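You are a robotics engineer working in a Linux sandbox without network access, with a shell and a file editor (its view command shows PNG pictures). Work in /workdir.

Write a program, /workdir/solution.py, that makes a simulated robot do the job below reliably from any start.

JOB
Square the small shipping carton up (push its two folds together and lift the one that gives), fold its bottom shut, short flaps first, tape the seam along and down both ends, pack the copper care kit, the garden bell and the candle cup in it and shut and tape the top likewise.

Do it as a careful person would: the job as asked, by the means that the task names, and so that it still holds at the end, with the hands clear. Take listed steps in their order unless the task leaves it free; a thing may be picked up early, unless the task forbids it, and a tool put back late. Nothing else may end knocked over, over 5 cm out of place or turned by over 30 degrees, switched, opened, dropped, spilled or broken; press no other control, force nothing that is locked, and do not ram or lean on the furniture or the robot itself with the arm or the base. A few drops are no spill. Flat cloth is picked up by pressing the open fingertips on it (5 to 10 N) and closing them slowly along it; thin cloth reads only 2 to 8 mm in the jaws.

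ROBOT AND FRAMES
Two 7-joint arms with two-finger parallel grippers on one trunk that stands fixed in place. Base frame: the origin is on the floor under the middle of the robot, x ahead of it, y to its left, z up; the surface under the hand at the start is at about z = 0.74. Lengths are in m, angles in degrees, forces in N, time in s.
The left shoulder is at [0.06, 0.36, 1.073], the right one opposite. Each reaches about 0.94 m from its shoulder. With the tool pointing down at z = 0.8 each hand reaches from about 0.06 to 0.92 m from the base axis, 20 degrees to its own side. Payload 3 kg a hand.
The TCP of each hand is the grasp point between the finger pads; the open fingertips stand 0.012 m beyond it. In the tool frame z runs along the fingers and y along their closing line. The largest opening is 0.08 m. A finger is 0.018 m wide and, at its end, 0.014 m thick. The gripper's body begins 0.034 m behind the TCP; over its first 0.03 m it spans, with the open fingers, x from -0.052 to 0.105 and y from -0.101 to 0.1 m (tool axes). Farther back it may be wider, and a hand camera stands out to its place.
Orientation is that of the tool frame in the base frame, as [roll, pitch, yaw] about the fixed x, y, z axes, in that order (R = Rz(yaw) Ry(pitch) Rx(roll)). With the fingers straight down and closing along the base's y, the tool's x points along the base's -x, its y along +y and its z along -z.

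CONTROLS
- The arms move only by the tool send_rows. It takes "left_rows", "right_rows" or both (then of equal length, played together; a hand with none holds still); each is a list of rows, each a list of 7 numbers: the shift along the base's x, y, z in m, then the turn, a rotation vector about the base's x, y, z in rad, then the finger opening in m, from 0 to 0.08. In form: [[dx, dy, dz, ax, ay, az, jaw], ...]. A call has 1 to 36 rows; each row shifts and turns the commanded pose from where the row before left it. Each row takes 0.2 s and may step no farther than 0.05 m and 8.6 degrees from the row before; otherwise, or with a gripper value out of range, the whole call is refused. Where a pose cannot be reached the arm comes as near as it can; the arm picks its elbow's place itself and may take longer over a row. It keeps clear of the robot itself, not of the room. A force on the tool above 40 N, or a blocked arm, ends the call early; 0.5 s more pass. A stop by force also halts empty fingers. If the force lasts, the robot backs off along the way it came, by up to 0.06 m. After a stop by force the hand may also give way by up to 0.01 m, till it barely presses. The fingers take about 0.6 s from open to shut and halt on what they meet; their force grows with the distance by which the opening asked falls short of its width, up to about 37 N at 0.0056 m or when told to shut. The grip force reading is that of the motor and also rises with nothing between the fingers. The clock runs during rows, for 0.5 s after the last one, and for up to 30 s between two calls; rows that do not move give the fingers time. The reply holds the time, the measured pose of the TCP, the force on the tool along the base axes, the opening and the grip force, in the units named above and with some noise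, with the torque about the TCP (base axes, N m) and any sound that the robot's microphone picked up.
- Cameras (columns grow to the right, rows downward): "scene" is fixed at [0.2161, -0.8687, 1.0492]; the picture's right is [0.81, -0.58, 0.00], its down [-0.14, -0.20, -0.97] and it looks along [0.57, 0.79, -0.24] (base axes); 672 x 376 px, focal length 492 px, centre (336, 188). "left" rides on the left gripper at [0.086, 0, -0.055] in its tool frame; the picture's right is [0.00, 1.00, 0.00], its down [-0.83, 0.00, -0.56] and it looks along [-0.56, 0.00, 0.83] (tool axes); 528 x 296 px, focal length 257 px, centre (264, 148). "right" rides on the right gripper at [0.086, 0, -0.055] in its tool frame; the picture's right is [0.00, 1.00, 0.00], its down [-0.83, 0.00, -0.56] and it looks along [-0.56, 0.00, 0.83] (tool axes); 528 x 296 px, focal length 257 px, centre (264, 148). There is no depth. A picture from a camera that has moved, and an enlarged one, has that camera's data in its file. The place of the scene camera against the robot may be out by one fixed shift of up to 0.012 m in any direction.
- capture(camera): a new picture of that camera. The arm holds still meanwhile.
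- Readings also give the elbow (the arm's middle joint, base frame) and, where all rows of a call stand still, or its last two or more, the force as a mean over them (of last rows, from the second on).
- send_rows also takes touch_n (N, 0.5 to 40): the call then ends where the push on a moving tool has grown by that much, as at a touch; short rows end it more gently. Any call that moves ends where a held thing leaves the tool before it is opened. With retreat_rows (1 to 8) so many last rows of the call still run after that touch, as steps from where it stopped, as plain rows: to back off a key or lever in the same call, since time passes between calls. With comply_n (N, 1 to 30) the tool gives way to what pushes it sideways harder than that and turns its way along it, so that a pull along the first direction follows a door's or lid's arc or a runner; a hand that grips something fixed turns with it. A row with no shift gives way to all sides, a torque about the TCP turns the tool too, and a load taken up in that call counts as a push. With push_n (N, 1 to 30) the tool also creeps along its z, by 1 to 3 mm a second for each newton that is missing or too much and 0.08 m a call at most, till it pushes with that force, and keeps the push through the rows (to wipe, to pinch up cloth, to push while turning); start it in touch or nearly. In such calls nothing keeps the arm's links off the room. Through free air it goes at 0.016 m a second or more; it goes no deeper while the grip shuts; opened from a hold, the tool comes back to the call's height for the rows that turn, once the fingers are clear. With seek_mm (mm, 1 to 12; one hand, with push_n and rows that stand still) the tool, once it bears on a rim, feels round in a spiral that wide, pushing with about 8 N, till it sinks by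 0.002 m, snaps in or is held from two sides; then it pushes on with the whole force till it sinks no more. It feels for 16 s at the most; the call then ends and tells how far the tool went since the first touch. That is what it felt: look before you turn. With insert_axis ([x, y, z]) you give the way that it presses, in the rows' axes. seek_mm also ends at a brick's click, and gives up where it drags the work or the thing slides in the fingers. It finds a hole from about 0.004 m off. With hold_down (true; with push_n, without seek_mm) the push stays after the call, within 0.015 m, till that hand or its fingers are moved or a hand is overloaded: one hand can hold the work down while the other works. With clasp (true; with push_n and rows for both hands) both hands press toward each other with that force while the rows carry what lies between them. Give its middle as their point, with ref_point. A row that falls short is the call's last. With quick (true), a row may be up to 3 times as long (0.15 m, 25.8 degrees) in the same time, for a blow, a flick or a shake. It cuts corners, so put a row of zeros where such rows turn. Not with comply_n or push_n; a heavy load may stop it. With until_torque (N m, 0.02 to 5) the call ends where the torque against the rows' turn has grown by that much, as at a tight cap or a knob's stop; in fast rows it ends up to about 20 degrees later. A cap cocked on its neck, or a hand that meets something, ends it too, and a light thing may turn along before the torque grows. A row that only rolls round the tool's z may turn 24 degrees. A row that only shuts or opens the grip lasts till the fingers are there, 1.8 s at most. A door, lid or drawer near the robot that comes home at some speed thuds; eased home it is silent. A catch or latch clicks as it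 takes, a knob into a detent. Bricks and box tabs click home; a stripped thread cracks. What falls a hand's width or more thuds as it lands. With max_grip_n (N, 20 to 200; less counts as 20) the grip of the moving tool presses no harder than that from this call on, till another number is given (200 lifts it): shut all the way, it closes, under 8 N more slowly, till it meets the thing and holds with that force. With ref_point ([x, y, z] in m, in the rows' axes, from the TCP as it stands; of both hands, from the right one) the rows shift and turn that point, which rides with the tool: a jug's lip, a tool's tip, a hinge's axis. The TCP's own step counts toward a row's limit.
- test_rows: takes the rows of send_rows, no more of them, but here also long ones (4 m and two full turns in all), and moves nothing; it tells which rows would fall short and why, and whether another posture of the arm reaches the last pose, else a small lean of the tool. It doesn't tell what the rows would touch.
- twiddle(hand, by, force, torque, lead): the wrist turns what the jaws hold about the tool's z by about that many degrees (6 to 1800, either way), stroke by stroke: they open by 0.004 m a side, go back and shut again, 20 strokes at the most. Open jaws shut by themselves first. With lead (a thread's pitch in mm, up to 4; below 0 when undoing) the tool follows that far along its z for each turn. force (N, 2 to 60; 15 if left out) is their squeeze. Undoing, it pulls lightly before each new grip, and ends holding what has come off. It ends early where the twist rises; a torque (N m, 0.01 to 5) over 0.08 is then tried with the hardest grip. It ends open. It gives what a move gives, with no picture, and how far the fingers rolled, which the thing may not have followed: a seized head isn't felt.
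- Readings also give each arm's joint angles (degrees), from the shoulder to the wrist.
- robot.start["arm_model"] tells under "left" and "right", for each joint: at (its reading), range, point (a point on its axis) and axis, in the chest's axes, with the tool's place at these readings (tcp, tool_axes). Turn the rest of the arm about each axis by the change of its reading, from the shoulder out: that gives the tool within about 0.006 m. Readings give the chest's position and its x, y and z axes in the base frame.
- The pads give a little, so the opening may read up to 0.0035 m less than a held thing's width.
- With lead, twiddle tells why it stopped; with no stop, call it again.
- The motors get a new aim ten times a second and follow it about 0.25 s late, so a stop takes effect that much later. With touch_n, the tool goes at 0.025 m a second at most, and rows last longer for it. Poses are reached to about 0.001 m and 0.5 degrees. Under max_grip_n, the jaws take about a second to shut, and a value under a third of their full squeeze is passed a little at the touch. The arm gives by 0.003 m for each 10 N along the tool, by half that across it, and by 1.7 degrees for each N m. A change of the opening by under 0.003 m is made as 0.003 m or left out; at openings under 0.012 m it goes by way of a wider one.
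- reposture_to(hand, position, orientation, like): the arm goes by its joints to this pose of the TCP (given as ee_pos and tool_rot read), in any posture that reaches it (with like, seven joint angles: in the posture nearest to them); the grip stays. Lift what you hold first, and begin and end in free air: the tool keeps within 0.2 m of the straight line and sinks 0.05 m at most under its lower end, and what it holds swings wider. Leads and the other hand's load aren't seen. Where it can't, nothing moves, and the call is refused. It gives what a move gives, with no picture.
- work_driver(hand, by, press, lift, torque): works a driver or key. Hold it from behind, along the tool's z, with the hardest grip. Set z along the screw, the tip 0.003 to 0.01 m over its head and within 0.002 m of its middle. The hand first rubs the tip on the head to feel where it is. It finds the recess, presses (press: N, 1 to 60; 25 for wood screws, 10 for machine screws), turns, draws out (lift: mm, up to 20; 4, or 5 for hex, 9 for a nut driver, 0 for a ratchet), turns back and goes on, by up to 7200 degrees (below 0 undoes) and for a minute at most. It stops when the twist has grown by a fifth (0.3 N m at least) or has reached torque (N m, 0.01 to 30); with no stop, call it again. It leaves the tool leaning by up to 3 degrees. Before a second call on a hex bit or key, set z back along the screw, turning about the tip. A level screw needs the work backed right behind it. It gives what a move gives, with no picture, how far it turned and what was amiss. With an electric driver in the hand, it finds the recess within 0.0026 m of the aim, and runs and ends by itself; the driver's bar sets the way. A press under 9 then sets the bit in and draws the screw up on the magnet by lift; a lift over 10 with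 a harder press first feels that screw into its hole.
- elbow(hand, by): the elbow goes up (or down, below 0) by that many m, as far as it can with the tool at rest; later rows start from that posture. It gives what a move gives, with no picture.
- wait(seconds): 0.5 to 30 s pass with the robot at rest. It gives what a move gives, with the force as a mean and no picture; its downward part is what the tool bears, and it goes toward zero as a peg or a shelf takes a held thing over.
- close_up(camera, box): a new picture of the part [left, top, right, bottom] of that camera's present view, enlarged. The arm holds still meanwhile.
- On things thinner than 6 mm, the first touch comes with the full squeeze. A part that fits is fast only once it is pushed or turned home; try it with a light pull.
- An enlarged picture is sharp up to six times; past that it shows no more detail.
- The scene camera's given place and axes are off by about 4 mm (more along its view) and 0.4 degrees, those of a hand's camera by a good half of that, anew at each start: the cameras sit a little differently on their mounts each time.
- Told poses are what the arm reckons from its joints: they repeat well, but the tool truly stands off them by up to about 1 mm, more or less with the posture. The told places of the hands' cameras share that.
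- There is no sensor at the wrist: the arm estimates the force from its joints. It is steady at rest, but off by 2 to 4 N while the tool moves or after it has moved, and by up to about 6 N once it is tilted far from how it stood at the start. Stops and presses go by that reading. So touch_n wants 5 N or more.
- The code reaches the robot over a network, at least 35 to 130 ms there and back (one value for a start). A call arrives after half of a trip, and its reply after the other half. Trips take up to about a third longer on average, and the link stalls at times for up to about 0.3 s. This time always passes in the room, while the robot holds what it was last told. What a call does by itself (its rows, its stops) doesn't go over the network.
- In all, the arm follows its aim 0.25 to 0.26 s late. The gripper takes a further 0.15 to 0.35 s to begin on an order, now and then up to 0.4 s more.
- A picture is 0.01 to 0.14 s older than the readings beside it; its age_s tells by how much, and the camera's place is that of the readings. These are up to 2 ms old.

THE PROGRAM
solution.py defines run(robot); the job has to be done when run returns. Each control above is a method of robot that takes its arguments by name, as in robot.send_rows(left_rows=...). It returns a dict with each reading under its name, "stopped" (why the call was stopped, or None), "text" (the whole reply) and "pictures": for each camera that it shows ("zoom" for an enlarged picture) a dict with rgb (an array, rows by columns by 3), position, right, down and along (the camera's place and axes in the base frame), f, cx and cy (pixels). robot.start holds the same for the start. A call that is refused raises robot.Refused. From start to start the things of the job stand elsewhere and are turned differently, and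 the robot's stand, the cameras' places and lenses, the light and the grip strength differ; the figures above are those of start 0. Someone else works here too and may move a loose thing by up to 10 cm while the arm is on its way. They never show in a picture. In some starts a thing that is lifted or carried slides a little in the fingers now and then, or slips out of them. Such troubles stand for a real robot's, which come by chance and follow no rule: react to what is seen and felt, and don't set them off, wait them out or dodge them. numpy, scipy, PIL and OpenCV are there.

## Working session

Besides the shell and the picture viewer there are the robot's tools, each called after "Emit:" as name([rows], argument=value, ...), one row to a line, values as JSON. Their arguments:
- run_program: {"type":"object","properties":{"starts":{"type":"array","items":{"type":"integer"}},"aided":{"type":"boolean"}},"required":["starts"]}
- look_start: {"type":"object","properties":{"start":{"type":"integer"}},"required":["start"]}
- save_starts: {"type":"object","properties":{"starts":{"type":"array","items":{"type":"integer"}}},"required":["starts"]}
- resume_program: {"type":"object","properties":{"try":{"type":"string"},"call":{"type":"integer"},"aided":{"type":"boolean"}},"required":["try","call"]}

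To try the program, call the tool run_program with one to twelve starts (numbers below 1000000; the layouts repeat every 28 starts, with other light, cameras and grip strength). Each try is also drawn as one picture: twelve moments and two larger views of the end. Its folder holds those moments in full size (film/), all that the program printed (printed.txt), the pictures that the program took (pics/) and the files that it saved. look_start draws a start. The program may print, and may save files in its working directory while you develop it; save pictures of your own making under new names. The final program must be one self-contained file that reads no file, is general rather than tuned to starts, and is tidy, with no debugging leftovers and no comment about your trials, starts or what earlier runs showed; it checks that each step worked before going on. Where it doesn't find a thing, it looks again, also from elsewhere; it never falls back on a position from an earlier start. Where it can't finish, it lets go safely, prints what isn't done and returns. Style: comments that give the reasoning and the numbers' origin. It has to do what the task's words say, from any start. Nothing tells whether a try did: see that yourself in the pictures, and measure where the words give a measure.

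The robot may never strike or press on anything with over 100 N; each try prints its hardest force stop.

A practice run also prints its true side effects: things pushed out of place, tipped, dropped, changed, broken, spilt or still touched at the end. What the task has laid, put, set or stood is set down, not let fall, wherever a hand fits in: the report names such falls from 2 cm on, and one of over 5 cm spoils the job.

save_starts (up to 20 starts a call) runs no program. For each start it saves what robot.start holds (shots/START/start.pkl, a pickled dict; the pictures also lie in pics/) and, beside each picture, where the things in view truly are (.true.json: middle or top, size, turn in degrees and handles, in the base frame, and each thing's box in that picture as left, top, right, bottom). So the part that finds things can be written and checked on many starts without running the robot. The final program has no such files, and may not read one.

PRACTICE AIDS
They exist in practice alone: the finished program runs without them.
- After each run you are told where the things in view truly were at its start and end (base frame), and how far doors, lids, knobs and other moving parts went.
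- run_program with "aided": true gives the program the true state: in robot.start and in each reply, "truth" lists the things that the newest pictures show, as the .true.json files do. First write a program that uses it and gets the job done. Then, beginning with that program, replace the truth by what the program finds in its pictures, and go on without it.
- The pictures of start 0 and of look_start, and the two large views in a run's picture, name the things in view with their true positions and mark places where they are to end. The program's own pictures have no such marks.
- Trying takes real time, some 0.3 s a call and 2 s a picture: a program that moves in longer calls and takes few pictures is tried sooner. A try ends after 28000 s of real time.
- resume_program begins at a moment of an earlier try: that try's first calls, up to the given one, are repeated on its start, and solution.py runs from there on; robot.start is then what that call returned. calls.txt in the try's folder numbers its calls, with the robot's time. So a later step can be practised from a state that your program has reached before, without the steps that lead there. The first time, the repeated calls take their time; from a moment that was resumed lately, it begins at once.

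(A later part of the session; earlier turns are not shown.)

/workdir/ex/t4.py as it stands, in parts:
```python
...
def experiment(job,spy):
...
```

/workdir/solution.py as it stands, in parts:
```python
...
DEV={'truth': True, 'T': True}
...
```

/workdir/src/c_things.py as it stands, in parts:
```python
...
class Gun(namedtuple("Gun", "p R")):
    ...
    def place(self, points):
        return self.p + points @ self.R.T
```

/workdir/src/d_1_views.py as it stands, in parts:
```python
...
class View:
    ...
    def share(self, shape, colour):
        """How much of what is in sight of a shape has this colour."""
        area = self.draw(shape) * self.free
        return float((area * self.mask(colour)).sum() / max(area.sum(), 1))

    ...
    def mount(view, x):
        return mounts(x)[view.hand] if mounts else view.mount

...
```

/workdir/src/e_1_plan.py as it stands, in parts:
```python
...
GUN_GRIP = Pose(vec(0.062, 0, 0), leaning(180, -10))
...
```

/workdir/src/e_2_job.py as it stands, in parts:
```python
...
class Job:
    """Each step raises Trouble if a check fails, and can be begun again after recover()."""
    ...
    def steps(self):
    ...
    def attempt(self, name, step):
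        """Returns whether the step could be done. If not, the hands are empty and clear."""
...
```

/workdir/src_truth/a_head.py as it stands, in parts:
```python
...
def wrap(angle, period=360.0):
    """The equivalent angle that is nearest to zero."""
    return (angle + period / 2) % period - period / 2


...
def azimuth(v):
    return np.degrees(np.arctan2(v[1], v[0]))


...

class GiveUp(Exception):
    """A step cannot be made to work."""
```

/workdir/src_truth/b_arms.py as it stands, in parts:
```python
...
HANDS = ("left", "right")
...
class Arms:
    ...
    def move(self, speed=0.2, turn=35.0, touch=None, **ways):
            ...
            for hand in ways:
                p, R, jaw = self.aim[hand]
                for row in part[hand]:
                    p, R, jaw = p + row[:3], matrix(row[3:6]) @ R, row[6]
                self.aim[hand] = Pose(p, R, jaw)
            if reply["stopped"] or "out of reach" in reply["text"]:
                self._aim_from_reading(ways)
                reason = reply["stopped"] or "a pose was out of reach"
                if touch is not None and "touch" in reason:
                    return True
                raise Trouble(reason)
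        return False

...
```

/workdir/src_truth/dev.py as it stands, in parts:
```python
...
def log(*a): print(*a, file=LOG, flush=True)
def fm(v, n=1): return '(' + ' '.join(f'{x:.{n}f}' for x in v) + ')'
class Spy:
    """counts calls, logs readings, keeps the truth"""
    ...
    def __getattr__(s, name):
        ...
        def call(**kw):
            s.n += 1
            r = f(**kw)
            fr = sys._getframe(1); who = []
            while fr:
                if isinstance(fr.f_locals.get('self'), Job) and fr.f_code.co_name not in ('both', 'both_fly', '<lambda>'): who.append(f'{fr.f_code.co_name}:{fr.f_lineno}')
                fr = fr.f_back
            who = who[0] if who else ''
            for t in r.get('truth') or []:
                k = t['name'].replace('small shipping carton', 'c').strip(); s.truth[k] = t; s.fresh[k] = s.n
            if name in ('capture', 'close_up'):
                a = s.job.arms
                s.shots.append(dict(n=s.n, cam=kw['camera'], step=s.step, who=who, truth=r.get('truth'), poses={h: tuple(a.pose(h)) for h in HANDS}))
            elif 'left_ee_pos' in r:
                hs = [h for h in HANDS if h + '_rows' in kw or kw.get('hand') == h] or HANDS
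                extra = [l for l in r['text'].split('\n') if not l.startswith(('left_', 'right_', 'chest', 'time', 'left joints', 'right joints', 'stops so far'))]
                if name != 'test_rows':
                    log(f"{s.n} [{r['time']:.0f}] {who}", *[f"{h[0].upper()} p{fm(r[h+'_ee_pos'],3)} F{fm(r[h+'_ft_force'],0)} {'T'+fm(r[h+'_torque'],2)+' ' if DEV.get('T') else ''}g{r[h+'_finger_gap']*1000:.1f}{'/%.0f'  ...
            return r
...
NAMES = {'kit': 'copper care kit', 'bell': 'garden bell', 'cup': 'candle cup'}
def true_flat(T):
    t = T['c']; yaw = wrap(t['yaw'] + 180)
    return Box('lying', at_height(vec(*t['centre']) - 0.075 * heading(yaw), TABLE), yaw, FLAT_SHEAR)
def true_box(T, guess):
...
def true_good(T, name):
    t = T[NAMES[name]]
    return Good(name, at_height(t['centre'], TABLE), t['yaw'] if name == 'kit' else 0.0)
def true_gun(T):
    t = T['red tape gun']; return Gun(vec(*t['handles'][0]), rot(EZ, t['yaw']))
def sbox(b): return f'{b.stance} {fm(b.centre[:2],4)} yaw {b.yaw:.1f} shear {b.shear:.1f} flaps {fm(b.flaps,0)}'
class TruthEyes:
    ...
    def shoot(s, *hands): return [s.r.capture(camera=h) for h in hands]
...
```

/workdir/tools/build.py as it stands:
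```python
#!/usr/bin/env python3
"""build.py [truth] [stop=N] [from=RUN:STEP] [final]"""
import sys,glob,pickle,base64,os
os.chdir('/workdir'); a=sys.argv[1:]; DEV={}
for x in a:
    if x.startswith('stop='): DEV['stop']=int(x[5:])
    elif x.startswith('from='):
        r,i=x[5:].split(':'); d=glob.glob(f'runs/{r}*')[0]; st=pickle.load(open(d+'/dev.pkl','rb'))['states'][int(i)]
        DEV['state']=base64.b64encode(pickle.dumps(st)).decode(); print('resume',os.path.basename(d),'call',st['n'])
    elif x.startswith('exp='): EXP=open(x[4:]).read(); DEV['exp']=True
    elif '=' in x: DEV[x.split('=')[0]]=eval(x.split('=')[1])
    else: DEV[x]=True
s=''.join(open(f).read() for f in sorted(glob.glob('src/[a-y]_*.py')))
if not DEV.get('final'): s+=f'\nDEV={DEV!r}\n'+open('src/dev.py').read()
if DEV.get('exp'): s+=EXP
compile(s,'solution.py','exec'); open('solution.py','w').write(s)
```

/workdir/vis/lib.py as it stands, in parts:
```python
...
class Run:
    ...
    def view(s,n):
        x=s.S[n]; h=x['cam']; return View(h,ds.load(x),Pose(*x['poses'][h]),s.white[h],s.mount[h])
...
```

```bash
cd /workdir && sed -n 361,700p src/e_2_job.py
```

```text
        self.confirm_box()
        # The left fold lies on the table, the right one 8 mm higher. 8 mm of squeeze on
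        # each side gives the friction that lifts it.
        arms.move(left=tip("left", 0.119, 0.0019), right=arc(0, 0.009), speed=0.08)
        arms.move(left=tip("left", 0.102, 0.0019), right=arc(0, -0.008), speed=0.02)
        arms.move(left=[tip("left", out, 0.0019) for out in (0.102, 0.102, 0.106, 0.110, 0.114)],
                  right=[arc(*s) for s in ((5.5, -0.008), (10.5, -0.006), (15.5, -0.003), (20.5, -0.001), (30, 0))],
                  speed=0.04)
        self.box = box._replace(centre=middle - 0.05 * box.along, shear=-45.0)     # should it stop here
        # The left short wall comes up too; the left hand leans away from it.
        arms.move(left=tip("left", 0.121, 0.0025, 33, TIP_CAMERA_SIDE), speed=0.03)
        arms.move(right=[arc(*s) for s in ((45, -0.001), (60, -0.002), (75, -0.003), (90, -0.006), (97, -0.01))],
                  speed=0.08)
        arms.move(left=[tip("left", *s, TIP_CAMERA_SIDE) for s in ((0.15, 0.03, 33), (0.2, 0.12, 33), (0.27, 0.27, 20))],
                  speed=0.1)
        # Folded card springs back by some 40 degrees, so it is held that far past square.
        arms.move(right=[arc(110, -0.006), arc(126, -0.006)], speed=0.1)
        arms.wait(20)
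        arms.move(right=[arc(110, -0.003), arc(90, 0), arc(70, 0.02), arc(70, 0.1)], speed=0.12)
        self.rest()
        self.look_at_box(Box("lying", middle + 0.03 * box.along, box.yaw, -5.0))

    # ----- moving the box --------------------------------------------------------------
    def turn_between_hands(self, start, axis, half, goal, steps):
        """Clasp two opposite walls with the open fingertips and roll the box about the
        line between them (azimuth `axis`), carrying the middle of that line from `start`
        to `goal` and the line itself onto y. Steps are (roll, tilt, height), where tilt
        raises the wrists over the line."""
        def pose(hand, step, gap, rise=0.0):
            roll, tilt, height = steps[step]
            share = np.clip((step % len(steps) - 1) / (len(steps) - 3), 0, 1)
            yaw = axis + share * wrap(90 - axis)
            R = rot(heading(yaw), roll) @ leaning(yaw if hand == "left" else yaw + 180, tilt - 90)
            out = SIDE[hand] * (half + gap + 0.009 * abs(sin(tilt)))
            p = start + share * (goal - start) + out * heading(yaw) + (height + rise) * EZ
            return tip_pose(p, R, 0.05, TIP_MIDDLE)

        squeeze = -0.0035      # about 8 N, which the walls bear
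        self.approach(pose, [(0, 0.05, 0.2), (0, 0.03, 0.06)])
        self.both(pose, [(0, 0.015)], 0.1)
        self.both(pose, [(0, squeeze)], 0.02)
        self.both(pose, [(step, squeeze) for step in range(1, len(steps) - 1)], 0.1)
        self.both(pose, [(-1, squeeze)], 0.04)
        self.both(pose, [(-1, 0.015)], 0.03)
        self.both(pose, [(-1, 0.025, 0.05), (-1, 0.06, 0.2)], 0.2)
        self.rest()

    def stand_up(self):
        """Stand the tube on its far end, so that the bottom flaps point up."""
        box = self.box
        if box.stance == "lying":
            up = 0.10                                   # keeps the hands' bars over the goods
            over_middle = up - (HALF_SHORT + BOARD / 2)
            start = box.centre + over_middle * np.tan(np.radians(box.shear)) * box.along
            # The corners are 0.164 m from the line between the hands.
            heights = ((0, up), (0, 0.14), (22, 0.175), (45, 0.18), (68, 0.175), (90, 0.155), (90, 0.1315))
            self.turn_between_hands(start, box.yaw, HALF_LONG + BOARD / 2, WORK + over_middle * EX,
                                    [(roll - 38, 35, height) for roll, height in heights])
            if self.look_at_box(Box("inverted", WORK, 90.0)).stance == "lying":
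                raise Trouble("the tube is still lying")

    def turn_over(self):
        """Roll the box over onto its taped bottom. The hands start tilted up and, being
        upside down by then, end tilted the other way."""
        box = self.box
        steps = [(0, 35, 0.093), (0, 35, 0.13), (20, 25, 0.17), (45, 14, 0.19), (90, 0, 0.2),
                 (135, -14, 0.19), (160, -22, 0.17), (180, -28, 0.13), (180, -28, 0.098)]
        # The box has the same outline either way up; the tape tells which it is.
        if self.tape_on_top():
            self.turn_between_hands(box.centre, box.yaw + 90, HALF_SHORT + BOARD / 2, WORK, steps)
        self.look_at_box(Box("upright", WORK, 0.0, -box.shear))
        if self.tape_on_top():
            self.box = self.box._replace(stance="inverted", flaps=(90.0,) * 4)
            raise Trouble("the box has not turned over")

    def tape_on_top(self):
        top = self.box._replace(stance="inverted")
        band = [np.array([top.point(x, y, 0) for x in (-0.1, 0.1) for y in (-0.012, 0.012)])]
        # The shaded inside of the open box is of a like hue, but far darker.
        return max(view.share(band, "tape") for view in self.eyes.shoot(*HANDS)) > 0.6

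    def swivel(self, yaw):
        """Bring the standing box to the work place at `yaw` (0 or 90), holding it by the
        long flap on its right or far side."""
        arms = self.arms
        for _ in range(3):
            box = self.box
            turn, lean = wrap(yaw - box.yaw), np.clip(box.flaps[3], -25, 25)
            if abs(turn) < 5 and np.linalg.norm(box.centre - WORK) < 0.018:
                return

            def pose(t, rise=0.0, jaw=None):
                now = box._replace(centre=box.centre + t * (WORK - box.centre), yaw=box.yaw + t * turn)
                # The flap stays as the fingers hold it; it is left leaning out, so that the
                # short flaps can swing past it.
                angle = lean + min(1.0, 3 * t) * (-6 - lean)
                p = now.point(0, -HALF_SHORT + 0.062 * sin(angle), 0.062 * cos(angle) + rise)
                return Pose(p, rot(now.along, -angle) @ leaning(now.yaw + 180), jaw)

            arms.fly(right=pose(0, 0.06, 0.05))
            self.confirm_box()
            arms.move(right=pose(0), speed=0.08)
            if not 0.001 < arms.grip("right", 0.0) < 0.01:
                raise Trouble("the fingers missed the long flap")
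            self.box = box._replace(yaw=box.yaw + turn / 2)       # should it stop on the way
            arms.move(right=[pose(t) for t in np.arange(1, 7) / 6], speed=0.1, turn=25)
            arms.grip("right", 0.04)
            arms.move(right=pose(1, 0.06))
            self.rest("right")
            self.look_at_box(box._replace(centre=WORK, yaw=yaw, flaps=(*box.flaps[:3], -6.0)))
        raise Trouble("the box does not follow its flap")

    # ----- flaps -----------------------------------------------------------------------
    def fold_short_flaps(self):
        """With the seam along y, each hand pushes a short flap in and down with one finger
        and then draws it toward its wall. Bent to 160 degrees it springs back to about level."""
        def pose(hand, inside, up):
            # `inside`: the pad of the inner finger from the wall. The hands are moved a
            # little away from their cameras, which must clear the near long flap.
            along = SIDE[hand] * (HALF_LONG - BOARD / 2 - inside + OPEN / 2)
            return tip_pose(self.box.point(along, 0.012, up - BOARD), leaning(self.box.yaw + 90), OPEN, TIP_MIDDLE)

        self.swivel(90)
        for hold in (5, 15, 25):
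            self.approach(pose, [(-0.035, 0.13)])
            self.both(pose, [(-0.035, 0.055)], 0.1)
            self.both(pose, [(0, 0.055), (0.02, 0.04), (0.02, 0), (0.019, -0.036)], 0.06)
            self.both(pose, [(0.011, -0.036)], 0.03)
            self.arms.wait(hold)
            self.both(pose, [(0.02, -0.036), (0.02, 0.0), (0.01, 0.06), (0.0, 0.13)], 0.06)
            self.rest()
            box = self.look_at_box(self.box._replace(flaps=(95.0, 95.0, *self.box.flaps[2:])))
            # Under 87 degrees they would catch the long flaps.
            if min(box.flaps[:2]) > 60 and min(self.eyes.short_flap_angles(self.eyes.views, box)) > 87:
                return
        raise Trouble("the short flaps do not stay down")

    def at_long_flap(self, hand, inside, up, lean=45):
        """With the seam along x: both fingertips of a hand `inside` the long wall on its
        side and `up` from the hinge, the hand leaning in from outside."""
        point = self.box.point(0, SIDE[hand] * (FLAP - inside), up)
        return tip_pose(point, leaning(self.box.yaw + 90 * SIDE[hand], -lean), 0.06)

    def with_long_flaps(self, angle):
        return self.box._replace(flaps=(*self.box.flaps[:2], angle, angle))

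    def spread_long_flaps(self):
        """Bend the long flaps out to 120 degrees; they stay at about 60, out of the hand's way."""
        def pose(hand, inside, up):
            return self.at_long_flap(hand, inside, up, 25)

        self.approach(pose, [(0, 0.13)])
        self.both(pose, [(0.013, 0.087), (0.026, 0.054)], 0.1)
        self.both(pose, [(-0.02, 0.052), (-0.045, 0.03), (-0.053, 0.002), (-0.046, -0.026)], 0.08)
        self.both(pose, [(-0.05, 0.002), (-0.04, 0.037), (-0.02, 0.062), (-0.02, 0.12)], 0.1)
        self.rest()
        if max(self.look_at_box(self.with_long_flaps(-60.0)).flaps[2:]) > -45:
            raise Trouble("the long flaps do not stay spread")

    def raise_long_flaps(self):
        """Push the spread flaps 43 degrees past upright. They spring back to lean in a little,
        into the short flaps' way, so they are then nudged out to 20 degrees."""
        pose = self.at_long_flap
        self.rest()
        if min(self.look_at_box().flaps[2:]) < -25:
            self.approach(pose, [(-0.1, 0.12)])
            self.both(pose, [(-0.1, 0.03, 50), (-0.085, 0.005, 60)], 0.15)
            self.both(pose, [(-0.05, 0.012, 60), (-0.03, 0.03, 60), (-0.005, 0.05, 50), (0.025, 0.04), (0.029, 0.037)], 0.08)
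            self.both(pose, [(0.01, 0.05), (-0.03, 0.06), (-0.04, 0.11, 35)], 0.1)
            self.box = self.with_long_flaps(7.0)
        self.approach(pose, [(0.008, 0.12, 25)])
        self.both(pose, [(0.021, 0.087, 25), (0.034, 0.054, 25), (-0.003, 0.054, 25)], 0.08)
        self.both(pose, [(0.025, 0.06, 25), (0.008, 0.13, 25)], 0.08)
        self.rest()
        if not all(-25 < angle < 1 for angle in self.look_at_box(self.with_long_flaps(-8.0)).flaps[2:]):
            raise Trouble("the long flaps do not stand up")

    def fold_long_flaps(self):
        """Fold both long flaps flat at once, so that the light box does not tip. After
        10 s they spring back to about 45 degrees, where one hand can cover both."""
        pose = self.at_long_flap
        if self.box.flaps[3] < 25:
            self.swivel(0)
        self.approach(pose, [(-0.06, 0.12)])
        self.both(pose, [(-0.045, 0.05)], 0.1)
        if self.both(pose, [(-0.005, 0.05), (0.025, 0.04), (0.045, 0.02)], 0.05, touch=15):
            raise Trouble("something is in the long flaps' way")
        self.both(pose, [(0.05, 0.003), (0.05, 0.0)], 0.025)
        self.arms.wait(10)
        self.both(pose, [(0.045, 0.025), (0.01, 0.05), (-0.03, 0.09)], 0.06)
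        self.rest()
        if min(self.look_at_box(self.with_long_flaps(45.0)).flaps[2:]) < 33:
            raise Trouble("the long flaps spring back too far")

    # ----- tape ------------------------------------------------------------------------
    def seal(self):
        box = self.box
        # The far wall is near the end of the right arm's reach.
        if box.centre[0] > WORK[0] + 0.008 or np.linalg.norm(box.centre - WORK) > 0.03 or abs(box.yaw) > 6:
            low = box.hinge - 0.04
            self.turn_between_hands(box.centre, box.yaw + 90, HALF_SHORT + BOARD / 2, WORK,
                                    [(0, 35, low + rise) for rise in (0, 0.012, 0.012, 0.001)])
            self.look_at_box()
        self.hold_seam()
        self.take_gun()
        stuck_to_far_wall = self.tape()
        self.put_gun_back()
        self.rest()
        box = self.look_at_box(self.box)
        self.arms.fly(left=view_pose(box.point(-0.08, 0, 0), -10, 45, 0.34))
        taped = self.eyes.is_taped(*self.eyes.shoot("left"), box)
        self.rest("left")
        if not (taped and stuck_to_far_wall):
            raise Trouble("the strip does not reach from wall to wall")

    def hold_seam(self):
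        """The left hand holds both long flaps down near their near end, a finger on each."""
        def pose(up, jaw):
            return tip_pose(self.box.point(-0.08, 0, up), leaning(self.box.yaw + 180, -30), jaw)

        self.arms.fly(left=pose(0.1, OPEN))
        self.confirm_box()
        self.arms.move(left=[pose(0.03, OPEN), pose(0.012, 0.07)], speed=0.05)
        self.arms.move(left=[pose(0.003, 0.06), pose(-0.008, 0.06)], speed=0.012)
        self.box = self.with_long_flaps(90.0)
        self.confirm_box()

    def take_gun(self):
        arms = self.arms

        def grasp(up):
            return Pose(self.gun.place(GUN_GRIP.p) + up * EZ, self.gun.R @ GUN_GRIP.R, 0.05)

        self.gun = self.search(self.eyes.find_gun, "right")
        arms.fly(right=grasp(0.1))
        self.gun = self.eyes.find_gun(self.eyes.shoot("right"))
        arms.move(right=[grasp(0.1), grasp(0.04)], speed=0.12)
        if arms.move(right=grasp(0), touch=12):
            raise Trouble("a finger came down on the gun")
        arms.grip("right", 0.0)
        self.taken_from["right"] = grasp(0)
        if not self.holds("right") or arms.gap("right") > 0.026 or np.abs(self.grip_on_gun().p - GUN_GRIP.p).max() > 0.006:
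            self.taken_from.pop("right", None)
            raise Trouble("the fingers missed the gun's handle")
        arms.move(right=arms.shifted("right", 0.12 * EZ), speed=0.06)

    def grip_on_gun(self):
        """Where the tool now is in the gun's frame. The camera tells a slide to within
        2 mm and 1.5 degrees, so less than that is taken for none."""
        slide = self.eyes.find_slide(GUN_GRIP)
        along, across, turn = np.where(np.abs(slide) > (0.003, 0.002, 1.6), slide, 0.0)
        return Pose(GUN_GRIP.p - rot(EY, -turn) @ vec(along, 0, across), rot(EY, -turn) @ GUN_GRIP.R)

    def put_gun_back(self):
        if not self.holds("right"):
            return
        arms, grip = self.arms, self.grip_on_gun()
        p, R = self.gun.place(grip.p), self.gun.R @ grip.R
        # Its nose hangs 0.19 m under the fingers at first.
        if arms.aim["right"].p[1] > -0.38:
            arms.fly(right=[Pose(at_height(arms.aim["right"].p, max(arms.aim["right"].p[2], 1.15))),
                            Pose(vec(0.55, -0.4, 1.15))])
        arms.fly(right=Pose(p + 0.15 * EZ, R))
        arms.move(right=Pose(p + 0.02 * EZ), speed=0.1)
        arms.move(right=Pose(p + 0.0005 * EZ), touch=8)
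        arms.grip("right", 0.05)
        del self.taken_from["right"]
        arms.move(right=Pose(p + 0.15 * EZ))

    def tape(self):
        """Run the roller up the far wall, along the seam and down the near wall. The tape
        sticks from 4 N on, and then rips audibly off the roll. Returns whether it was
        heard to on the far wall, which the cameras cannot get behind."""
        arms, box = self.arms, self.box
        grip, sunk = GUN_GRIP, 0.0

        def roller(along, up, nose=0.0):
            """The roller's axle in the box's directions, from the top of the shut flaps.
            The gun points down, its nose `nose` degrees ahead of the handle."""
            forward = sin(nose) * box.along - cos(nose) * EZ
            R = np.column_stack([forward, np.cross(-box.across, forward), -box.across])
            return Pose(box.point(along, 0, BOARD + up - sunk) + R @ (grip.p - ROLLER_AT), R @ grip.R)

        def roll(*steps, speed=0.03):
            arms.heard = ""
            arms.move(right=[roller(*step) for step in steps], speed=speed, turn=20)
            return arms.heard

        # Over the far wall the arm would be stretched too far, so the gun comes from the side.
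        beside = roller(0.134, -0.051)
        arms.fly(right=[Pose(vec(0.68, -0.42, 1.08)), Pose(vec(0.74, -0.33, 1.1), beside.R),
                        Pose(beside.p - 0.14 * EY - 0.01 * EX)])
        grip = self.grip_on_gun()
        if np.linalg.norm(rotvec(grip.R @ GUN_GRIP.R.T)) > np.radians(8) or np.abs(grip.p - GUN_GRIP.p).max() > 0.012:
            raise Trouble("the gun has slid in the fingers")
        roll((0.134, -0.051), speed=0.1)
        # The roller meets the wall at 0.126 m, and the gun gives by 2 mm for each newton.
        # The push has to keep growing, for jaws that were prised open do not spring back.
        heard = roll((0.112, -0.051, -5), speed=0.02)
        heard += roll((0.104, -0.004, -6))
        # The roller is lifted over the edge, where it would catch; the tape bridges the gap.
        heard += roll((0.108, 0.006, -5), (0.108, 0.016, -2), (0.102, 0.015))
        free = arms.force("right")[2]
        for _ in range(4):
            roll((0.1, 0.006), speed=0.015)
            missing = 9 - (arms.force("right")[2] - free)
            if abs(missing) < 3:
                break
            sunk += missing / 2500        # the flaps and the arm give by 0.4 mm per newton
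        roll((0.02, 0.006))
        # The tape now holds the far half, and the left hand moves out of the gun's lane.
        beside = leaning(box.yaw + 90, -40)
        arms.move(left=arms.shifted("left", vec(-0.03, 0, 0.05)))
        arms.fly(left=[arms.shifted("left", 0.1 * EY), tip_pose(box.point(0.02, 0.06, 0.035), beside, 0.06)])
        arms.move(left=tip_pose(box.point(0.02, 0.06, 0.008), beside), speed=0.05)
        arms.move(left=tip_pose(box.point(0.02, 0.06, -0.0075), beside), speed=0.012)
        roll((-0.108, 0.006))
        # Round the near edge the gun swings until it points at the wall, clear of the edge.
        roll((-0.122, 0.007, 15), (-0.131, 0.0, 35), (-0.132, -0.01, 60), (-0.131, -0.016, 82))
        roll((-0.118, -0.016, 82), speed=0.015)
        roll((-0.117, -0.046, 82))
        # Backing off pulls the tape over the blade.
        roll((-0.135, -0.046, 70), (-0.15, -0.046, 45), (-0.19, -0.046, 25), (-0.21, 0.0, 10), (-0.2, 0.07, 10), speed=0.08)
        arms.move(left=arms.shifted("left", vec(0, 0.05, 0.06)))
        self.rest("left")
        return "rip" in heard and "snap" not in heard


def run(robot):
    job = Job(robot)
    steps = job.steps()
    for index, (name, step) in enumerate(steps):
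        if not job.attempt(name, step):
            print("Not done: " + ", ".join(name for name, _ in steps[index:]) + ".")
            return
    print("The goods are packed and the carton is taped at both ends.")
```

```bash
cd /workdir && cat vis/lib.py; cat tools/lg.sh; cat tools/ds.py; ls runs | tail -8; grep -i -h -o "stopped[^|]*" runs/06*/log.txt | sort | uniq -c | sort -rn | head -20
```

```text
import sys,glob,json,os,pickle,time
sys.path.insert(0,'/workdir/tools'); os.chdir('/workdir')
import ds
from PIL import Image
SRC=''.join(open(f).read() for f in sorted(glob.glob('/workdir/src/[a-y]_*.py')))
exec(SRC)
np.set_printoptions(precision=4,suppress=True,linewidth=200)
_d=open('/workdir/src/dev.py').read()
exec(_d[_d.index("NAMES = "):_d.index("class TruthEyes")])
def fm(v, n=1): return '(' + ' '.join(f'{x:.{n}f}' for x in v) + ')'
def tdict(*truths):
    return {t['name'].replace('small shipping carton','c').strip():t for T in truths for t in (T or [])}
def loadpic(f):
    m=json.load(open(f[:-4]+'.json')); m['rgb']=np.array(Image.open(f).convert('RGB')); return m
def proj(m,P):
    d=np.atleast_2d(P)-np.array(m['position']); z=d@np.array(m['along'])
    return np.stack([m['cx']+m['f']*(d@np.array(m['right']))/z, m['cy']+m['f']*(d@np.array(m['down']))/z],1)
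def sheet(ims,out='v/a.png',cols=3,scale=1.0,labels=None):
    ims=[cv2.resize(i,None,fx=scale,fy=scale,interpolation=cv2.INTER_AREA if scale<1 else cv2.INTER_CUBIC) if scale!=1 else i.copy() for i in ims]
    h=max(i.shape[0] for i in ims); w=max(i.shape[1] for i in ims); R=(len(ims)+cols-1)//cols
    M=np.zeros((h*R,w*cols,3),np.uint8)
    for k,i in enumerate(ims):
        if i.ndim==2: i=np.dstack([i]*3)
        i=np.ascontiguousarray(i)
        if labels: cv2.putText(i,str(labels[k]),(3,12),0,0.4,(255,255,0),1)
        M[(k//cols)*h:(k//cols)*h+i.shape[0],(k%cols)*w:(k%cols)*w+i.shape[1]]=i
    Image.fromarray(M).save(out)
def white_of(m):
    rgb=m['rgb']+4.0; xs,ys=np.meshgrid(np.arange(0.6,0.87,0.01),np.arange(-0.6,0.26,0.01)); p=proj(m,np.column_stack([xs.ravel(),ys.ravel(),np.full(xs.size,0.74)])).astype(int)
    p=p[(p[:,0]>=0)&(p[:,0]<528)&(p[:,1]>=0)&(p[:,1]<210)]; c=rgb[p[:,1],p[:,0]]; c=c[np.log(c[:,0]/c[:,2])<0.5]
    return np.median(c/c[:,1:2],0)*np.median(c[:,1])
class Run:
    def __init__(s,run,white=None):
        s.S={x['n']:x for x in ds.shots(run)}; s.mount={h:np.zeros(6) for h in HANDS}
        s.white=white or {h:white_of(ds.load(next(x for x in s.S.values() if x['cam']==h))) for h in HANDS if any(x['cam']==h for x in s.S.values())}
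    def view(s,n):
        x=s.S[n]; h=x['cam']; return View(h,ds.load(x),Pose(*x['poses'][h]),s.white[h],s.mount[h])
    def views(s,*ns): return [s.view(n) for n in ns]
    def T(s,*ns): return tdict(*[s.S[n]['truth'] for n in ns])
def overlay(v,shapes,k=2,crop=None,wire=False):
    im=cv2.resize(v.picture['rgb'],None,fx=k,fy=k,interpolation=cv2.INTER_CUBIC)
    P=lambda p:(int(round(((p[0]+0.5)*k-0.5)*16)),int(round(((p[1]+0.5)*k-0.5)*16)))
    allp=[]
    for colour,shape in shapes.items():
        e,b,sp,n=v.outline(shape)
        if not len(sp): continue
        o=v.edges(sp,n,colour,2); allp.append(sp)
        for p,x in zip(sp,o): cv2.circle(im,P(p),12,(0,255,0) if abs(x)<1.5 else (255,0,255),-1,cv2.LINE_AA,4)
        if wire:
            for part in shape: cv2.polylines(im,[np.array([P(p) for p in cv2.convexHull(v.project(part).astype(np.float32))[:,0]])],True,(0,255,255),1,cv2.LINE_AA,4)
    if crop is None:
        for c in cv2.findContours((cv2.resize(v.free,None,fx=k,fy=k)<0.5).astype(np.uint8),cv2.RETR_LIST,cv2.CHAIN_APPROX_SIMPLE)[0]: cv2.polylines(im,[c],True,(0,0,255),1)
    else:
        allp=allp or [v.project(np.vstack(next(iter(shapes.values()))))]
        a=np.vstack(allp); c=(a.min(0)+a.max(0))/2*k; w,h=crop; x=int(np.clip(c[0]-w/2,0,im.shape[1]-w)); y=int(np.clip(c[1]-h/2,0,im.shape[0]-h)); im=im[y:y+h,x:x+w]
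    return im
def calibrated(run,src=None):
    r=Run(src or run); ns=[n for n,s in r.S.items() if 'calibrate' in s['who'] and s['cam']!='scene']; t=true_flat(r.T(*ns))
    x,q=fit(r.views(*ns),lambda x:{'brown':t._replace(centre=vec(x[0],x[1],TABLE),yaw=x[2]).shape()},[*t.centre[:2],t.yaw]+[0]*12,[0.02,0.02,5]+([0.005]*3+[0.002,0.002,0.003])*2,lambda x:{'left':x[3:9],'right':x[9:15]})
    R=Run(run,r.white); R.mount={'left':x[3:9],'right':x[9:15]}; return R
#!/bin/bash
# log of a run: lg.sh [run-prefix] [from-regex] ; joints dropped unless Q=1
cd /workdir; d=$(ls -d runs/${1:-}* | tail -1)
if [ -n "$2" ]; then sed -n "/$2/,\$p" $d/log.txt; else cat $d/log.txt; fi | if [ -z "$Q" ]; then sed -E 's/ q\([^)]*\)//g'; else cat; fi | sed -E 's/0\.([0-9]{3})/.\1/g' | cut -c1-260
import glob,pickle,json,os,re,numpy as np
from PIL import Image
def shots(run):
    d=glob.glob(f'/workdir/runs/{run}*')[0] if not os.path.isdir(run) else run
    S=pickle.load(open(d+'/dev.pkl','rb'))['shots']
    F=sorted((f for f in glob.glob(d+'/pics/*.png') if not os.path.basename(f).startswith('000_')),key=lambda f:int(os.path.basename(f).split('_')[0]))
    F=F[len(F)-len(S):]
    for s,f in zip(S,F):
        assert s['cam'] in f or 'zoom' in f,(s['cam'],f); s['file']=f; s['run']=os.path.basename(d)
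    return S
def load(s):
    m=json.load(open(s['file'][:-4]+'.json')); m['rgb']=np.array(Image.open(s['file']).convert('RGB')); return m
if __name__=='__main__':
    import sys; from mont import mont
    S=shots(sys.argv[1])
    if len(sys.argv)==2: print(' '.join(f"{s['n']}{s['cam'][0]}" for s in S))
    else:
        T=[s for n in sys.argv[4:] for s in S if s['n']==int(n)]
        mont([s['file'] for s in T],'/workdir/v/a.png',int(sys.argv[2]),float(sys.argv[3]),[f"{s['n']} {s['cam']} {s['who']}" for s in T])
063_start13
064_start13
065_start13
066_start13
067_start0
067_start17
067_start22
067_start9
      2 stopped in row 5 (left hand): the held thing left the tool; the commanded pose is now the measured one
```

```bash
cd /workdir && grep -h -i -o "stopped in[^|]*" runs/*/log.txt runs/*/printed.txt 2>/dev/null | sed -E 's/[0-9]+(\.[0-9]+)?/N/g' | sort | uniq -c | sort -rn | head -20; grep -h -i -o "[^|]*out of reach[^|]*" runs/*/log.txt | sed -E 's/[0-9]+(\.[0-9]+)?/N/g' | cut -c1-250 | sort | uniq -c | sort -rn | head -5; grep -h -i -o "heard[^|]*" runs/06*/log.txt | sed -E 's/[0-9]+(\.[0-9]+)?/N/g' | cut -c1-150| sort | uniq -c | sort -rn | head; grep -n "stopped" src_truth/b_arms.py
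```

```text
     11 stopped in row N (left hand): the force on the tool passed its limit at N N (the readings
      6 stopped in row N (left hand): the force on the tool passed its limit at N N (the readings are from after the stop); the commanded pose is now the measured one
      3 stopped in row N (right hand): the force on the tool passed its limit at N N (the reading
      3 stopped in row N (right hand): the force on the tool changed by as much as was asked; the commanded pose now lies on the row's line, as far along as the tool got
      2 stopped in row N (left hand): the held thing left the tool; the commanded pose is now the measured one
      2 stopped in row N (left hand): the force on the tool passed its limit at N N (the readings are from after the stop); the commanded pose is n
      1 stopped in row N (right hand): the held thing left the tool; the commanded pose is now the measured one
      1 stopped in row N (right hand): the force on the tool changed by as much as was asked; the
      1 stopped in row N (left hand): the held thing left the tool; the commanded pose is now the measured one')
      1 stopped in row N (left hand): the force on the tool passed its limit at N N (the readings are from after the stop); the commanded pose is no
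      1 stopped in row N (left hand): the force on the tool passed its limit at N N (the reading
      1 stopped in row N (left hand): the arm was blocked (hand on something outside); the comman
     11 N [N]  R p(N N N) F(N N N) gN q(N N -N N N N -N) right hand out of reach, approached as far as the arm can: row N (row N: the arm would meet the robot's body; short by N m and N degrees)
      4 # -N (N, -N) upr -N FAIL N a pose was out of reach (N N -N N N N -N) (N N -N N N N -N) (N N -N N N N -N)
      4 # -N (N, -N) upr -N FAIL N a pose was out of reach (-N N N N -N N -N) (-N N N N -N -N -N) (-N N N N -N -N -N)
      3 N [N]  R p(N -N N) F(N N N) gN q(-N N N N -N N -N) right hand out of reach, approached as far as the arm can: row N
      3 N [N]  R p(N -N N) F(N N N) gN q(-N N N N -N -N -N) right hand out of reach, approached as far as the arm can: row N (row N: joint N at its end (N is at the shoulder); short by N m and N degrees)
     38 heard: rip
      9 heard: rip, rip
      6 heard: snap
      4 heard: rip, rip, rip
      2 heard: rip, rip, rip, rip
      1 heard: snap, rip, rip
      1 heard: rip, snap, rip
104:            if reply["stopped"] or "out of reach" in reply["text"]:
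106:                reason = reply["stopped"] or "a pose was out of reach"
```

```bash
cd /workdir && python3 - <<'E'
import re
def sub(f,a,b,n=1):
    s=open(f).read(); assert s.count(a)>=1,(f,a); open(f,'w').write(s.replace(a,b) if n==0 else s.replace(a,b,n))
sub('src/b_arms.py','"touch" in reason','"as was asked" in reason')
sub('src/a_head.py','''

class GiveUp(Exception):
    """A step cannot be made to work."""
''','')
sub('src/e_2_job.py','''        # The shaded inside of the open box is of a like hue, but far darker.
        return max(view.share(band, "tape") for view in self.eyes.shoot(*HANDS)) > 0.6''','''        # The shaded inside of the open box is of a like hue, but only in patches.
        return min(view.share(band, "orange") for view in self.eyes.shoot(*HANDS)) > 0.7''')
d=open('src/dev.py').read()
head=d[:d.index('class TruthEyes')]
head=head.replace("not in ('both', 'both_fly', '<lambda>')","not in ('both', 'approach', 'rise_and_fly', 'search', 'confirm_box', 'find', 'attempt', '<lambda>')").replace("who = who[0] if who else ''","who = '<'.join(who[:2])")
tail='''class TruthEyes: pass
def watch(job, spy):
    """log each vision result beside the truth"""
    E = job.eyes
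    def recent(): return {k: t for k, t in spy.truth.items() if spy.n - spy.fresh[k] < 3}
    def diff(a, b): return f'err {fm((a.centre - b.centre)[:2] * 1000)} {wrap(a.yaw - b.yaw, 180):.1f}'
    def show(name, r, a):
        T = recent(); met = f' met {getattr(E, "met", 0):.2f}'
        if name in ('find_flat', 'calibrate'): return sbox(r) + (' ' + diff(r, true_flat(T)) if 'c' in T else '') + (' mounts ' + ' '.join(fm(E.mount[h] * 1000) for h in HANDS) if name == 'calibrate' else '')
        if name == 'find_box':
            t = true_box(T, r) if 'c' in T else None
            return sbox(r) + met + (f' {diff(r, t)} true shear {t.shear:.1f} flaps {fm(t.flaps, 0)} tilt {T["c"]["tilt"]}' if t else '')
        if name == 'find_good': return f'{r.name} {fm(r.centre[:2], 4)} {r.yaw:.0f} {"TIPPED" * r.tipped}' + met + (f' {diff(r, true_good(T, r.name))} tilt {T[NAMES[r.name]]["tilt"]}' if NAMES[r.name] in T else '')
        if name == 'find_gun':
            t = true_gun(T) if 'red tape gun' in T else None
            return f'{fm(r.p[:2], 4)} {azimuth(r.R[:, 0]):.1f}' + met + (f' err {fm((r.place(GUN_GRIP.p) - t.place(GUN_GRIP.p)) * 1000)} {wrap(azimuth(r.R[:, 0]) - azimuth(t.R[:, 0])):.1f}' if t else '')
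        if name == 'find_slide': return fm(r * (1000, 1000, 1)) + met
        return str(r)
    def wrapped(name):
        f = getattr(E, name)
        def call(*a):
            try: r = f(*a)
            except Trouble as e: log('   >', name, 'TROUBLE', e, f'met {getattr(E, "met", 0):.2f}'); raise
            try: log('   >', name, show(name, r, a))
            except Exception as e: log('   >', name, r, repr(e))
            return r
        return call
    for name in ('find_table', 'find_flat', 'calibrate', 'find_box', 'has_moved', 'short_flap_angles', 'is_taped', 'is_in_box', 'find_good', 'find_gun', 'find_slide'): setattr(E, name, wrapped(name))
    rec = job.recover
    def recover():
        log('!! recover', traceback.format_exc().strip().split('\\n')[-1]); rec()
        if DEV.get('once'): raise RuntimeError('once')
    job.recover = recover
def plain(v):
    if hasattr(v, '_fields'): return ('NT', type(v).__name__, [plain(x) for x in v])
    if isinstance(v, dict): return {k: plain(x) for k, x in v.items()}
    return v
def unplain(v):
    if isinstance(v, tuple) and len(v) == 3 and isinstance(v[0], str) and v[0] == 'NT': return globals()[v[1]](*[unplain(x) for x in v[2]])
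    if isinstance(v, dict): return {k: unplain(x) for k, x in v.items()}
    return v
def run(robot):
    st = pickle.loads(base64.b64decode(DEV['state'])) if DEV.get('state') else None
    spy = Spy(robot, st['n'] if st else 0); job = spy.job = Job(spy); states = {}; watch(job, spy)
    if st:
        job.__dict__.update(unplain(st['job'])); job.eyes.mount = st['mount']; job.eyes.white = st['white']
        for h in HANDS: job.arms.aim[h] = job.arms.aim[h]._replace(jaw=st['jaw'][h])
    try:
        if DEV.get('exp'):
            spy.n = DEV.get('n', spy.n); i = -1; experiment(job, spy)
        for i, (name, step) in enumerate(job.steps()):
            if DEV.get('exp') or st and i < st['i']: continue
            states[i] = dict(i=i, n=spy.n, mount=dict(job.eyes.mount), white=dict(job.eyes.white), jaw={h: job.arms.aim[h].jaw for h in HANDS}, job=plain({k: v for k, v in job.__dict__.items() if k not in ('arms', 'eyes', 'recover')}))
            if i >= DEV.get('stop', 99): break
            spy.step = f'{i} {name}'; log(f'== {i} {name} (call {spy.n})')
            if not job.attempt(name, step): raise RuntimeError('gave up')
        print('ok', i, 'calls', spy.n)
    except Exception as e:
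        print('FAILED', spy.step, 'call', spy.n, repr(e)[:150]); log(traceback.format_exc())
    pickle.dump(dict(states=states, shots=spy.shots, white=job.eyes.white, mount=job.eyes.mount), open('dev.pkl', 'wb'))
'''
open('src/dev.py','w').write(head+tail)
E
python3 tools/build.py once
```

```text
(no output)
```

Emit:
run_program(starts=[13], aided=true)

```text
start 13: the program ran to its end; ended at 673 s after 370 calls; force stops 0; side effects: none; picture: runs/068_start13/film.png
truly, at the start (base frame, m): small shipping carton middle [0.686, -0.186, 0.742], turned -65.0 degrees; copper care kit middle [0.888, 0.166, 0.756], turned 173.0 degrees; small shipping carton inside top [0.64, -0.206, 0.818], turned -65.0 degrees; garden bell middle [0.72, 0.054, 0.765], turned 139.0 degrees; candle cup middle [0.665, 0.185, 0.759], turned -45.0 degrees; small shipping carton back bottom flap middle [0.663, -0.361, 0.751], turned to 0.0 degrees (shut 90.0, open 0.0); small shipping carton front bottom flap middle [0.6, -0.225, 0.742], turned to 0.0 degrees (shut 90.0, open 0.0); small shipping carton left bottom flap middle [0.589, -0.191, 0.748], turned to 0.0 degrees (shut 90.0, open 0.0); small shipping carton right bottom flap middle [0.681, -0.391, 0.744], turned to -0.0 degrees (shut 90.0, open 0.0); small shipping carton back wall middle [0.748, -0.322, 0.751], turned to 178.0 degrees (shut 90.0, open 0.0); small shipping carton left wall middle [0.671, -0.154, 0.748], turned to 2.0 degrees (shut 90.0, open 0.0); small shipping carton right wall middle [0.763, -0.354, 0.744], turned to 2.0 degrees (shut 90.0, open 0.0); small shipping carton back top flap middle [0.833, -0.283, 0.751], turned to 0.0 degrees (shut 90.0, open 0.0); small shipping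 carton front top flap middle [0.771, -0.146, 0.742], turned to 0.0 degrees (shut 90.0, open 0.0); small shipping carton left top flap middle [0.753, -0.116, 0.748], turned to 0.0 degrees (shut 90.0, open 0.0)
truly, at the end (base frame, m): small shipping carton middle [0.673, -0.021, 0.797], turned 1.0 degrees; small shipping carton front top flap middle [0.674, -0.059, 0.853], turned to 90.4 degrees (shut 90.0, open 0.0); small shipping carton left top flap middle [0.604, -0.098, 0.847], turned to 93.7 degrees (shut 90.0, open 0.0); small shipping carton back top flap middle [0.682, -0.136, 0.853], turned to 90.2 degrees (shut 90.0, open 0.0); small shipping carton left wall middle [0.566, -0.1, 0.797], turned to 87.5 degrees (shut 90.0, open 0.0); small shipping carton back wall middle [0.683, -0.174, 0.797], turned to 92.5 degrees (shut 90.0, open 0.0)
truly, parts that move: small shipping carton back bottom flap turns from 90 (shut) to 0 (open) degrees: 0 at the start, -4.4 to 90.4 on the way, 90 at the end; small shipping carton front bottom flap turns from 90 (shut) to 0 (open) degrees: 0 at the start, 0 to 90.5 on the way, 90 at the end; small shipping carton left bottom flap turns from 90 (shut) to 0 (open) degrees: 0 at the start, 0 to 161.8 on the way, 92.6 at the end; small shipping carton right bottom flap turns from 90 (shut) to 0 (open) degrees: -0 at the start, -0 to 157.5 on the way, 90.4 at the end; small shipping carton back wall turns from 90 (shut) to 0 (open) degrees: 178 at the start, 49.8 to 178 on the way, 92.5 at the end; small shipping carton left wall turns from 90 (shut) to 0 (open) degrees: 2 at the start, 2 to 130.2 on the way, 87.5 at the end; small shipping carton right wall turns from 90 (shut) to 0 (open) degrees: 2 at the start, 2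 to 130.2 on the way, 87.5 at the end; small shipping carton back top flap turns from 90 (shut) to 0 (open) degrees: 0 at the start, -119.1 to 90.4 on the way, 90.2 at the end
ok 15 calls 370
```

```bash
cd /workdir; grep -E "^(==|   >|!!)" runs/068*/log.txt | grep -v "has_moved False" | cut -c1-200
```

```text
== 0 find the things (call 0)
   > find_table (np.float64(0.556), np.float64(0.34999999999999987))
   > find_flat lying (0.7180 -0.2539) yaw 114.7 shear -88.0 flaps (0 0 0 0) err (0.3 0.0) -0.3
   > find_gun (0.6921 -0.6396) -15.3 met 0.92
   > find_good kit (0.8860 0.1674) -6  met 0.98 err (-2.0 1.4) 1.3 tilt 0
   > find_good bell (0.7189 0.0557) -0  met 1.00 err (-1.1 1.7) -0.0 tilt 0
   > find_good cup (0.6638 0.1857) -0  met 0.93 err (-1.2 0.7) -0.0 tilt 0
== 1 move the goods aside (call 7)
   > find_good kit (0.8860 0.1674) -6  met 0.98 err (-2.0 1.4) 1.4 tilt 0
   > find_good bell (0.7188 0.0557) -0  met 1.00 err (-1.2 1.7) -0.0 tilt 0
   > find_good cup (0.6638 0.1857) -0  met 0.93 err (-1.2 0.7) -0.0 tilt 0
   > find_good bell (0.7187 0.0550) -0  met 0.98 err (-1.3 1.0) -0.0 tilt 0
   > find_good kit (0.8861 0.1675) -5  met 0.95 err (-1.9 1.5) 1.6 tilt 0
   > find_good bell (0.7610 0.2434) -0  met 1.00 err (0.0 1.4) -0.0 tilt 0
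   > find_good cup (0.6641 0.1859) 0  met 0.93 err (-0.9 0.9) 0.0 tilt 0
   > find_good kit (0.8887 0.1664) -7  met 1.00 err (0.7 0.4) 0.3 tilt 0
   > find_good kit (0.5966 0.2781) 90  met 0.96 err (-0.4 1.1) -0.4 tilt 0
   > find_good bell (0.7466 0.2506) -0  met 1.00 err (-1.4 0.6) -0.0 tilt 0
   > find_good cup (0.6638 0.1851) -0  met 0.89 err (-1.2 0.1) -0.0 tilt 0
== 2 square the carton up (call 38)
   > find_flat lying (0.7194 -0.2544) yaw 114.6 shear -88.0 flaps (0 0 0 0) err (1.7 -0.4) -0.4
   > find_flat lying (0.6814 -0.1871) yaw 91.8 shear -88.0 flaps (0 0 0 0) err (1.8 -0.2) -0.2
   > calibrate lying (0.6797 -0.1861) yaw 92.3 shear -88.0 flaps (0 0 0 0) err (0.1 0.9) 0.3 mounts (0.8 1.0 -4.3 -0.6 1.4 -1.9) (3.8 2.5 -3.0 -0.1 0.3 0.8)
   > find_box lying (0.6775 -0.1289) yaw 93.0 shear -5.1 flaps (0 -0 -0 -0) met 0.90 err (-0.5 1.1) -0.0 true shear -4.9 flaps (-0 0 0 -0) tilt 0
== 3 stand it up (call 77)
   > find_box inverted (0.6770 -0.0995) yaw 89.9 shear -0.1 flaps (-4 1 1 0) met 0.89 err (0.5 0.5) -0.1 true shear -0.1 flaps (-0 0 0 0) tilt 90
== 4 fold the bottom's short flaps (call 91)
   > find_box inverted (0.6767 -0.0998) yaw 91.0 shear 0.6 flaps (97 97 -0 0) met 0.87 err (1.4 0.7) 0.0 true shear 0.8 flaps (96 94 0 0) tilt 90
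   > short_flap_angles [94.46715929956127, 91.99507447532947]
== 5 fold the bottom's long flaps (call 102)
   > find_box inverted (0.6814 -0.0966) yaw 0.8 shear 3.1 flaps (100 98 -0 -1) met 0.94 err (0.5 0.8) 0.8 true shear 2.6 flaps (96 94 0 -2) tilt 90
   > find_box inverted (0.6814 -0.0969) yaw 1.0 shear 2.8 flaps (101 98 53 55) met 0.94 err (0.4 1.1) -0.0 true shear 2.6 flaps (96 94 53 52) tilt 90
== 6 tape the bottom (call 125)
   > find_gun (0.6905 -0.6382) -15.0 met 0.91
   > find_gun (0.6898 -0.6385) -15.3 met 0.83 err (0.7 0.3 0.0) -0.3
   > find_slide (0.6 -0.1 -0.3) met 0.98
   > find_slide (1.3 -0.8 0.3) met 0.63
   > find_slide (2.6 -0.7 -1.3) met 0.71
   > find_box inverted (0.6827 -0.0928) yaw 1.8 shear 2.6 flaps (102 98 88 92) met 0.91 err (0.5 1.0) -0.2 true shear 2.6 flaps (96 94 90 90) tilt 90
   > is_taped True
== 7 turn the box over (call 176)
   > find_box upright (0.6847 -0.0991) yaw 0.4 shear -2.4 flaps (1 0 2 1) met 0.96 err (0.8 0.9) 0.4 true shear -2.6 flaps (0 -0 1 1) tilt 90
== 8 spread the top's long flaps (call 193)
   > find_box upright (0.6842 -0.0983) yaw 0.6 shear -2.4 flaps (2 -0 -61 -61) met 0.94 err (0.6 1.4) 0.6 true shear -2.6 flaps (0 -0 -60 -60) tilt 90
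== 9 pack the care kit (call 202)
   > find_good kit (0.5967 0.2783) 90  met 0.94 err (-0.3 1.3) 0.1 tilt 0
   > find_good kit (0.5965 0.2783) 90  met 1.00 err (-0.5 1.3) 0.4 tilt 0
   > is_in_box True
== 10 pack the bell (call 219)
   > find_good bell (0.7476 0.2515) -0  met 1.00 err (-0.4 1.5) -0.0 tilt 0
   > find_good bell (0.7472 0.2509) -0  met 0.99 err (-0.8 0.9) -0.0 tilt 0
   > is_in_box True
== 11 pack the cup (call 236)
   > find_good cup (0.6644 0.1859) 0  met 0.93 err (-0.6 0.9) 0.0 tilt 0
   > find_good cup (0.6646 0.1860) -0  met 0.91 err (-0.4 1.0) -0.0 tilt 0
   > is_in_box True
== 12 raise the top's long flaps (call 253)
   > find_box upright (0.6839 -0.0994) yaw 0.5 shear -2.4 flaps (1 0 -61 -60) met 0.96 err (0.3 0.3) 0.5 true shear -2.6 flaps (0 -0 -60 -60) tilt 90
   > find_box upright (0.6828 -0.0996) yaw 0.9 shear -2.3 flaps (1 1 -7 -6) met 0.96 err (0.8 0.4) -0.1 true shear -2.6 flaps (0 -0 -7 -7) tilt 90
== 13 fold the top's short flaps (call 273)
   > find_box upright (0.6817 -0.1005) yaw 90.1 shear -2.6 flaps (1 1 -7 -5) met 0.97 err (0.8 0.3) 0.1 true shear -2.6 flaps (0 -0 -7 -6) tilt 90
   > find_box upright (0.6808 -0.1000) yaw 89.9 shear -2.9 flaps (97 97 -8 -6) met 0.97 err (0.9 0.8) -0.1 true shear -2.6 flaps (95 94 -7 -6) tilt 90
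   > short_flap_angles [93.92695632608378, 93.52442119951026]
== 14 fold the top's long flaps (call 296)
   > find_box upright (0.6765 -0.0993) yaw 1.1 shear -2.8 flaps (99 97 -7 -6) met 0.96 err (-0.7 0.7) 0.1 true shear -2.6 flaps (95 94 -7 -6) tilt 90
   > find_box upright (0.6775 -0.0997) yaw 1.3 shear -2.7 flaps (100 97 44 46) met 0.94 err (-0.1 1.0) 0.3 true shear -2.6 flaps (95 94 42 42) tilt 90
== 15 tape the top (call 319)
   > find_gun (0.6923 -0.6381) -14.9 met 0.90
   > find_gun (0.6914 -0.6387) -15.1 met 0.82 err (0.4 0.2 0.0) -0.1
   > find_slide (0.1 -0.4 -0.2) met 0.96
   > find_slide (0.2 -1.1 0.2) met 0.72
   > find_slide (3.0 -1.0 -1.6) met 0.74
   > find_box upright (0.6779 -0.0968) yaw 1.6 shear -2.6 flaps (102 97 86 90) met 0.94 err (-0.0 0.9) 0.6 true shear -2.5 flaps (94 94 90 90) tilt 90
   > is_taped True
```

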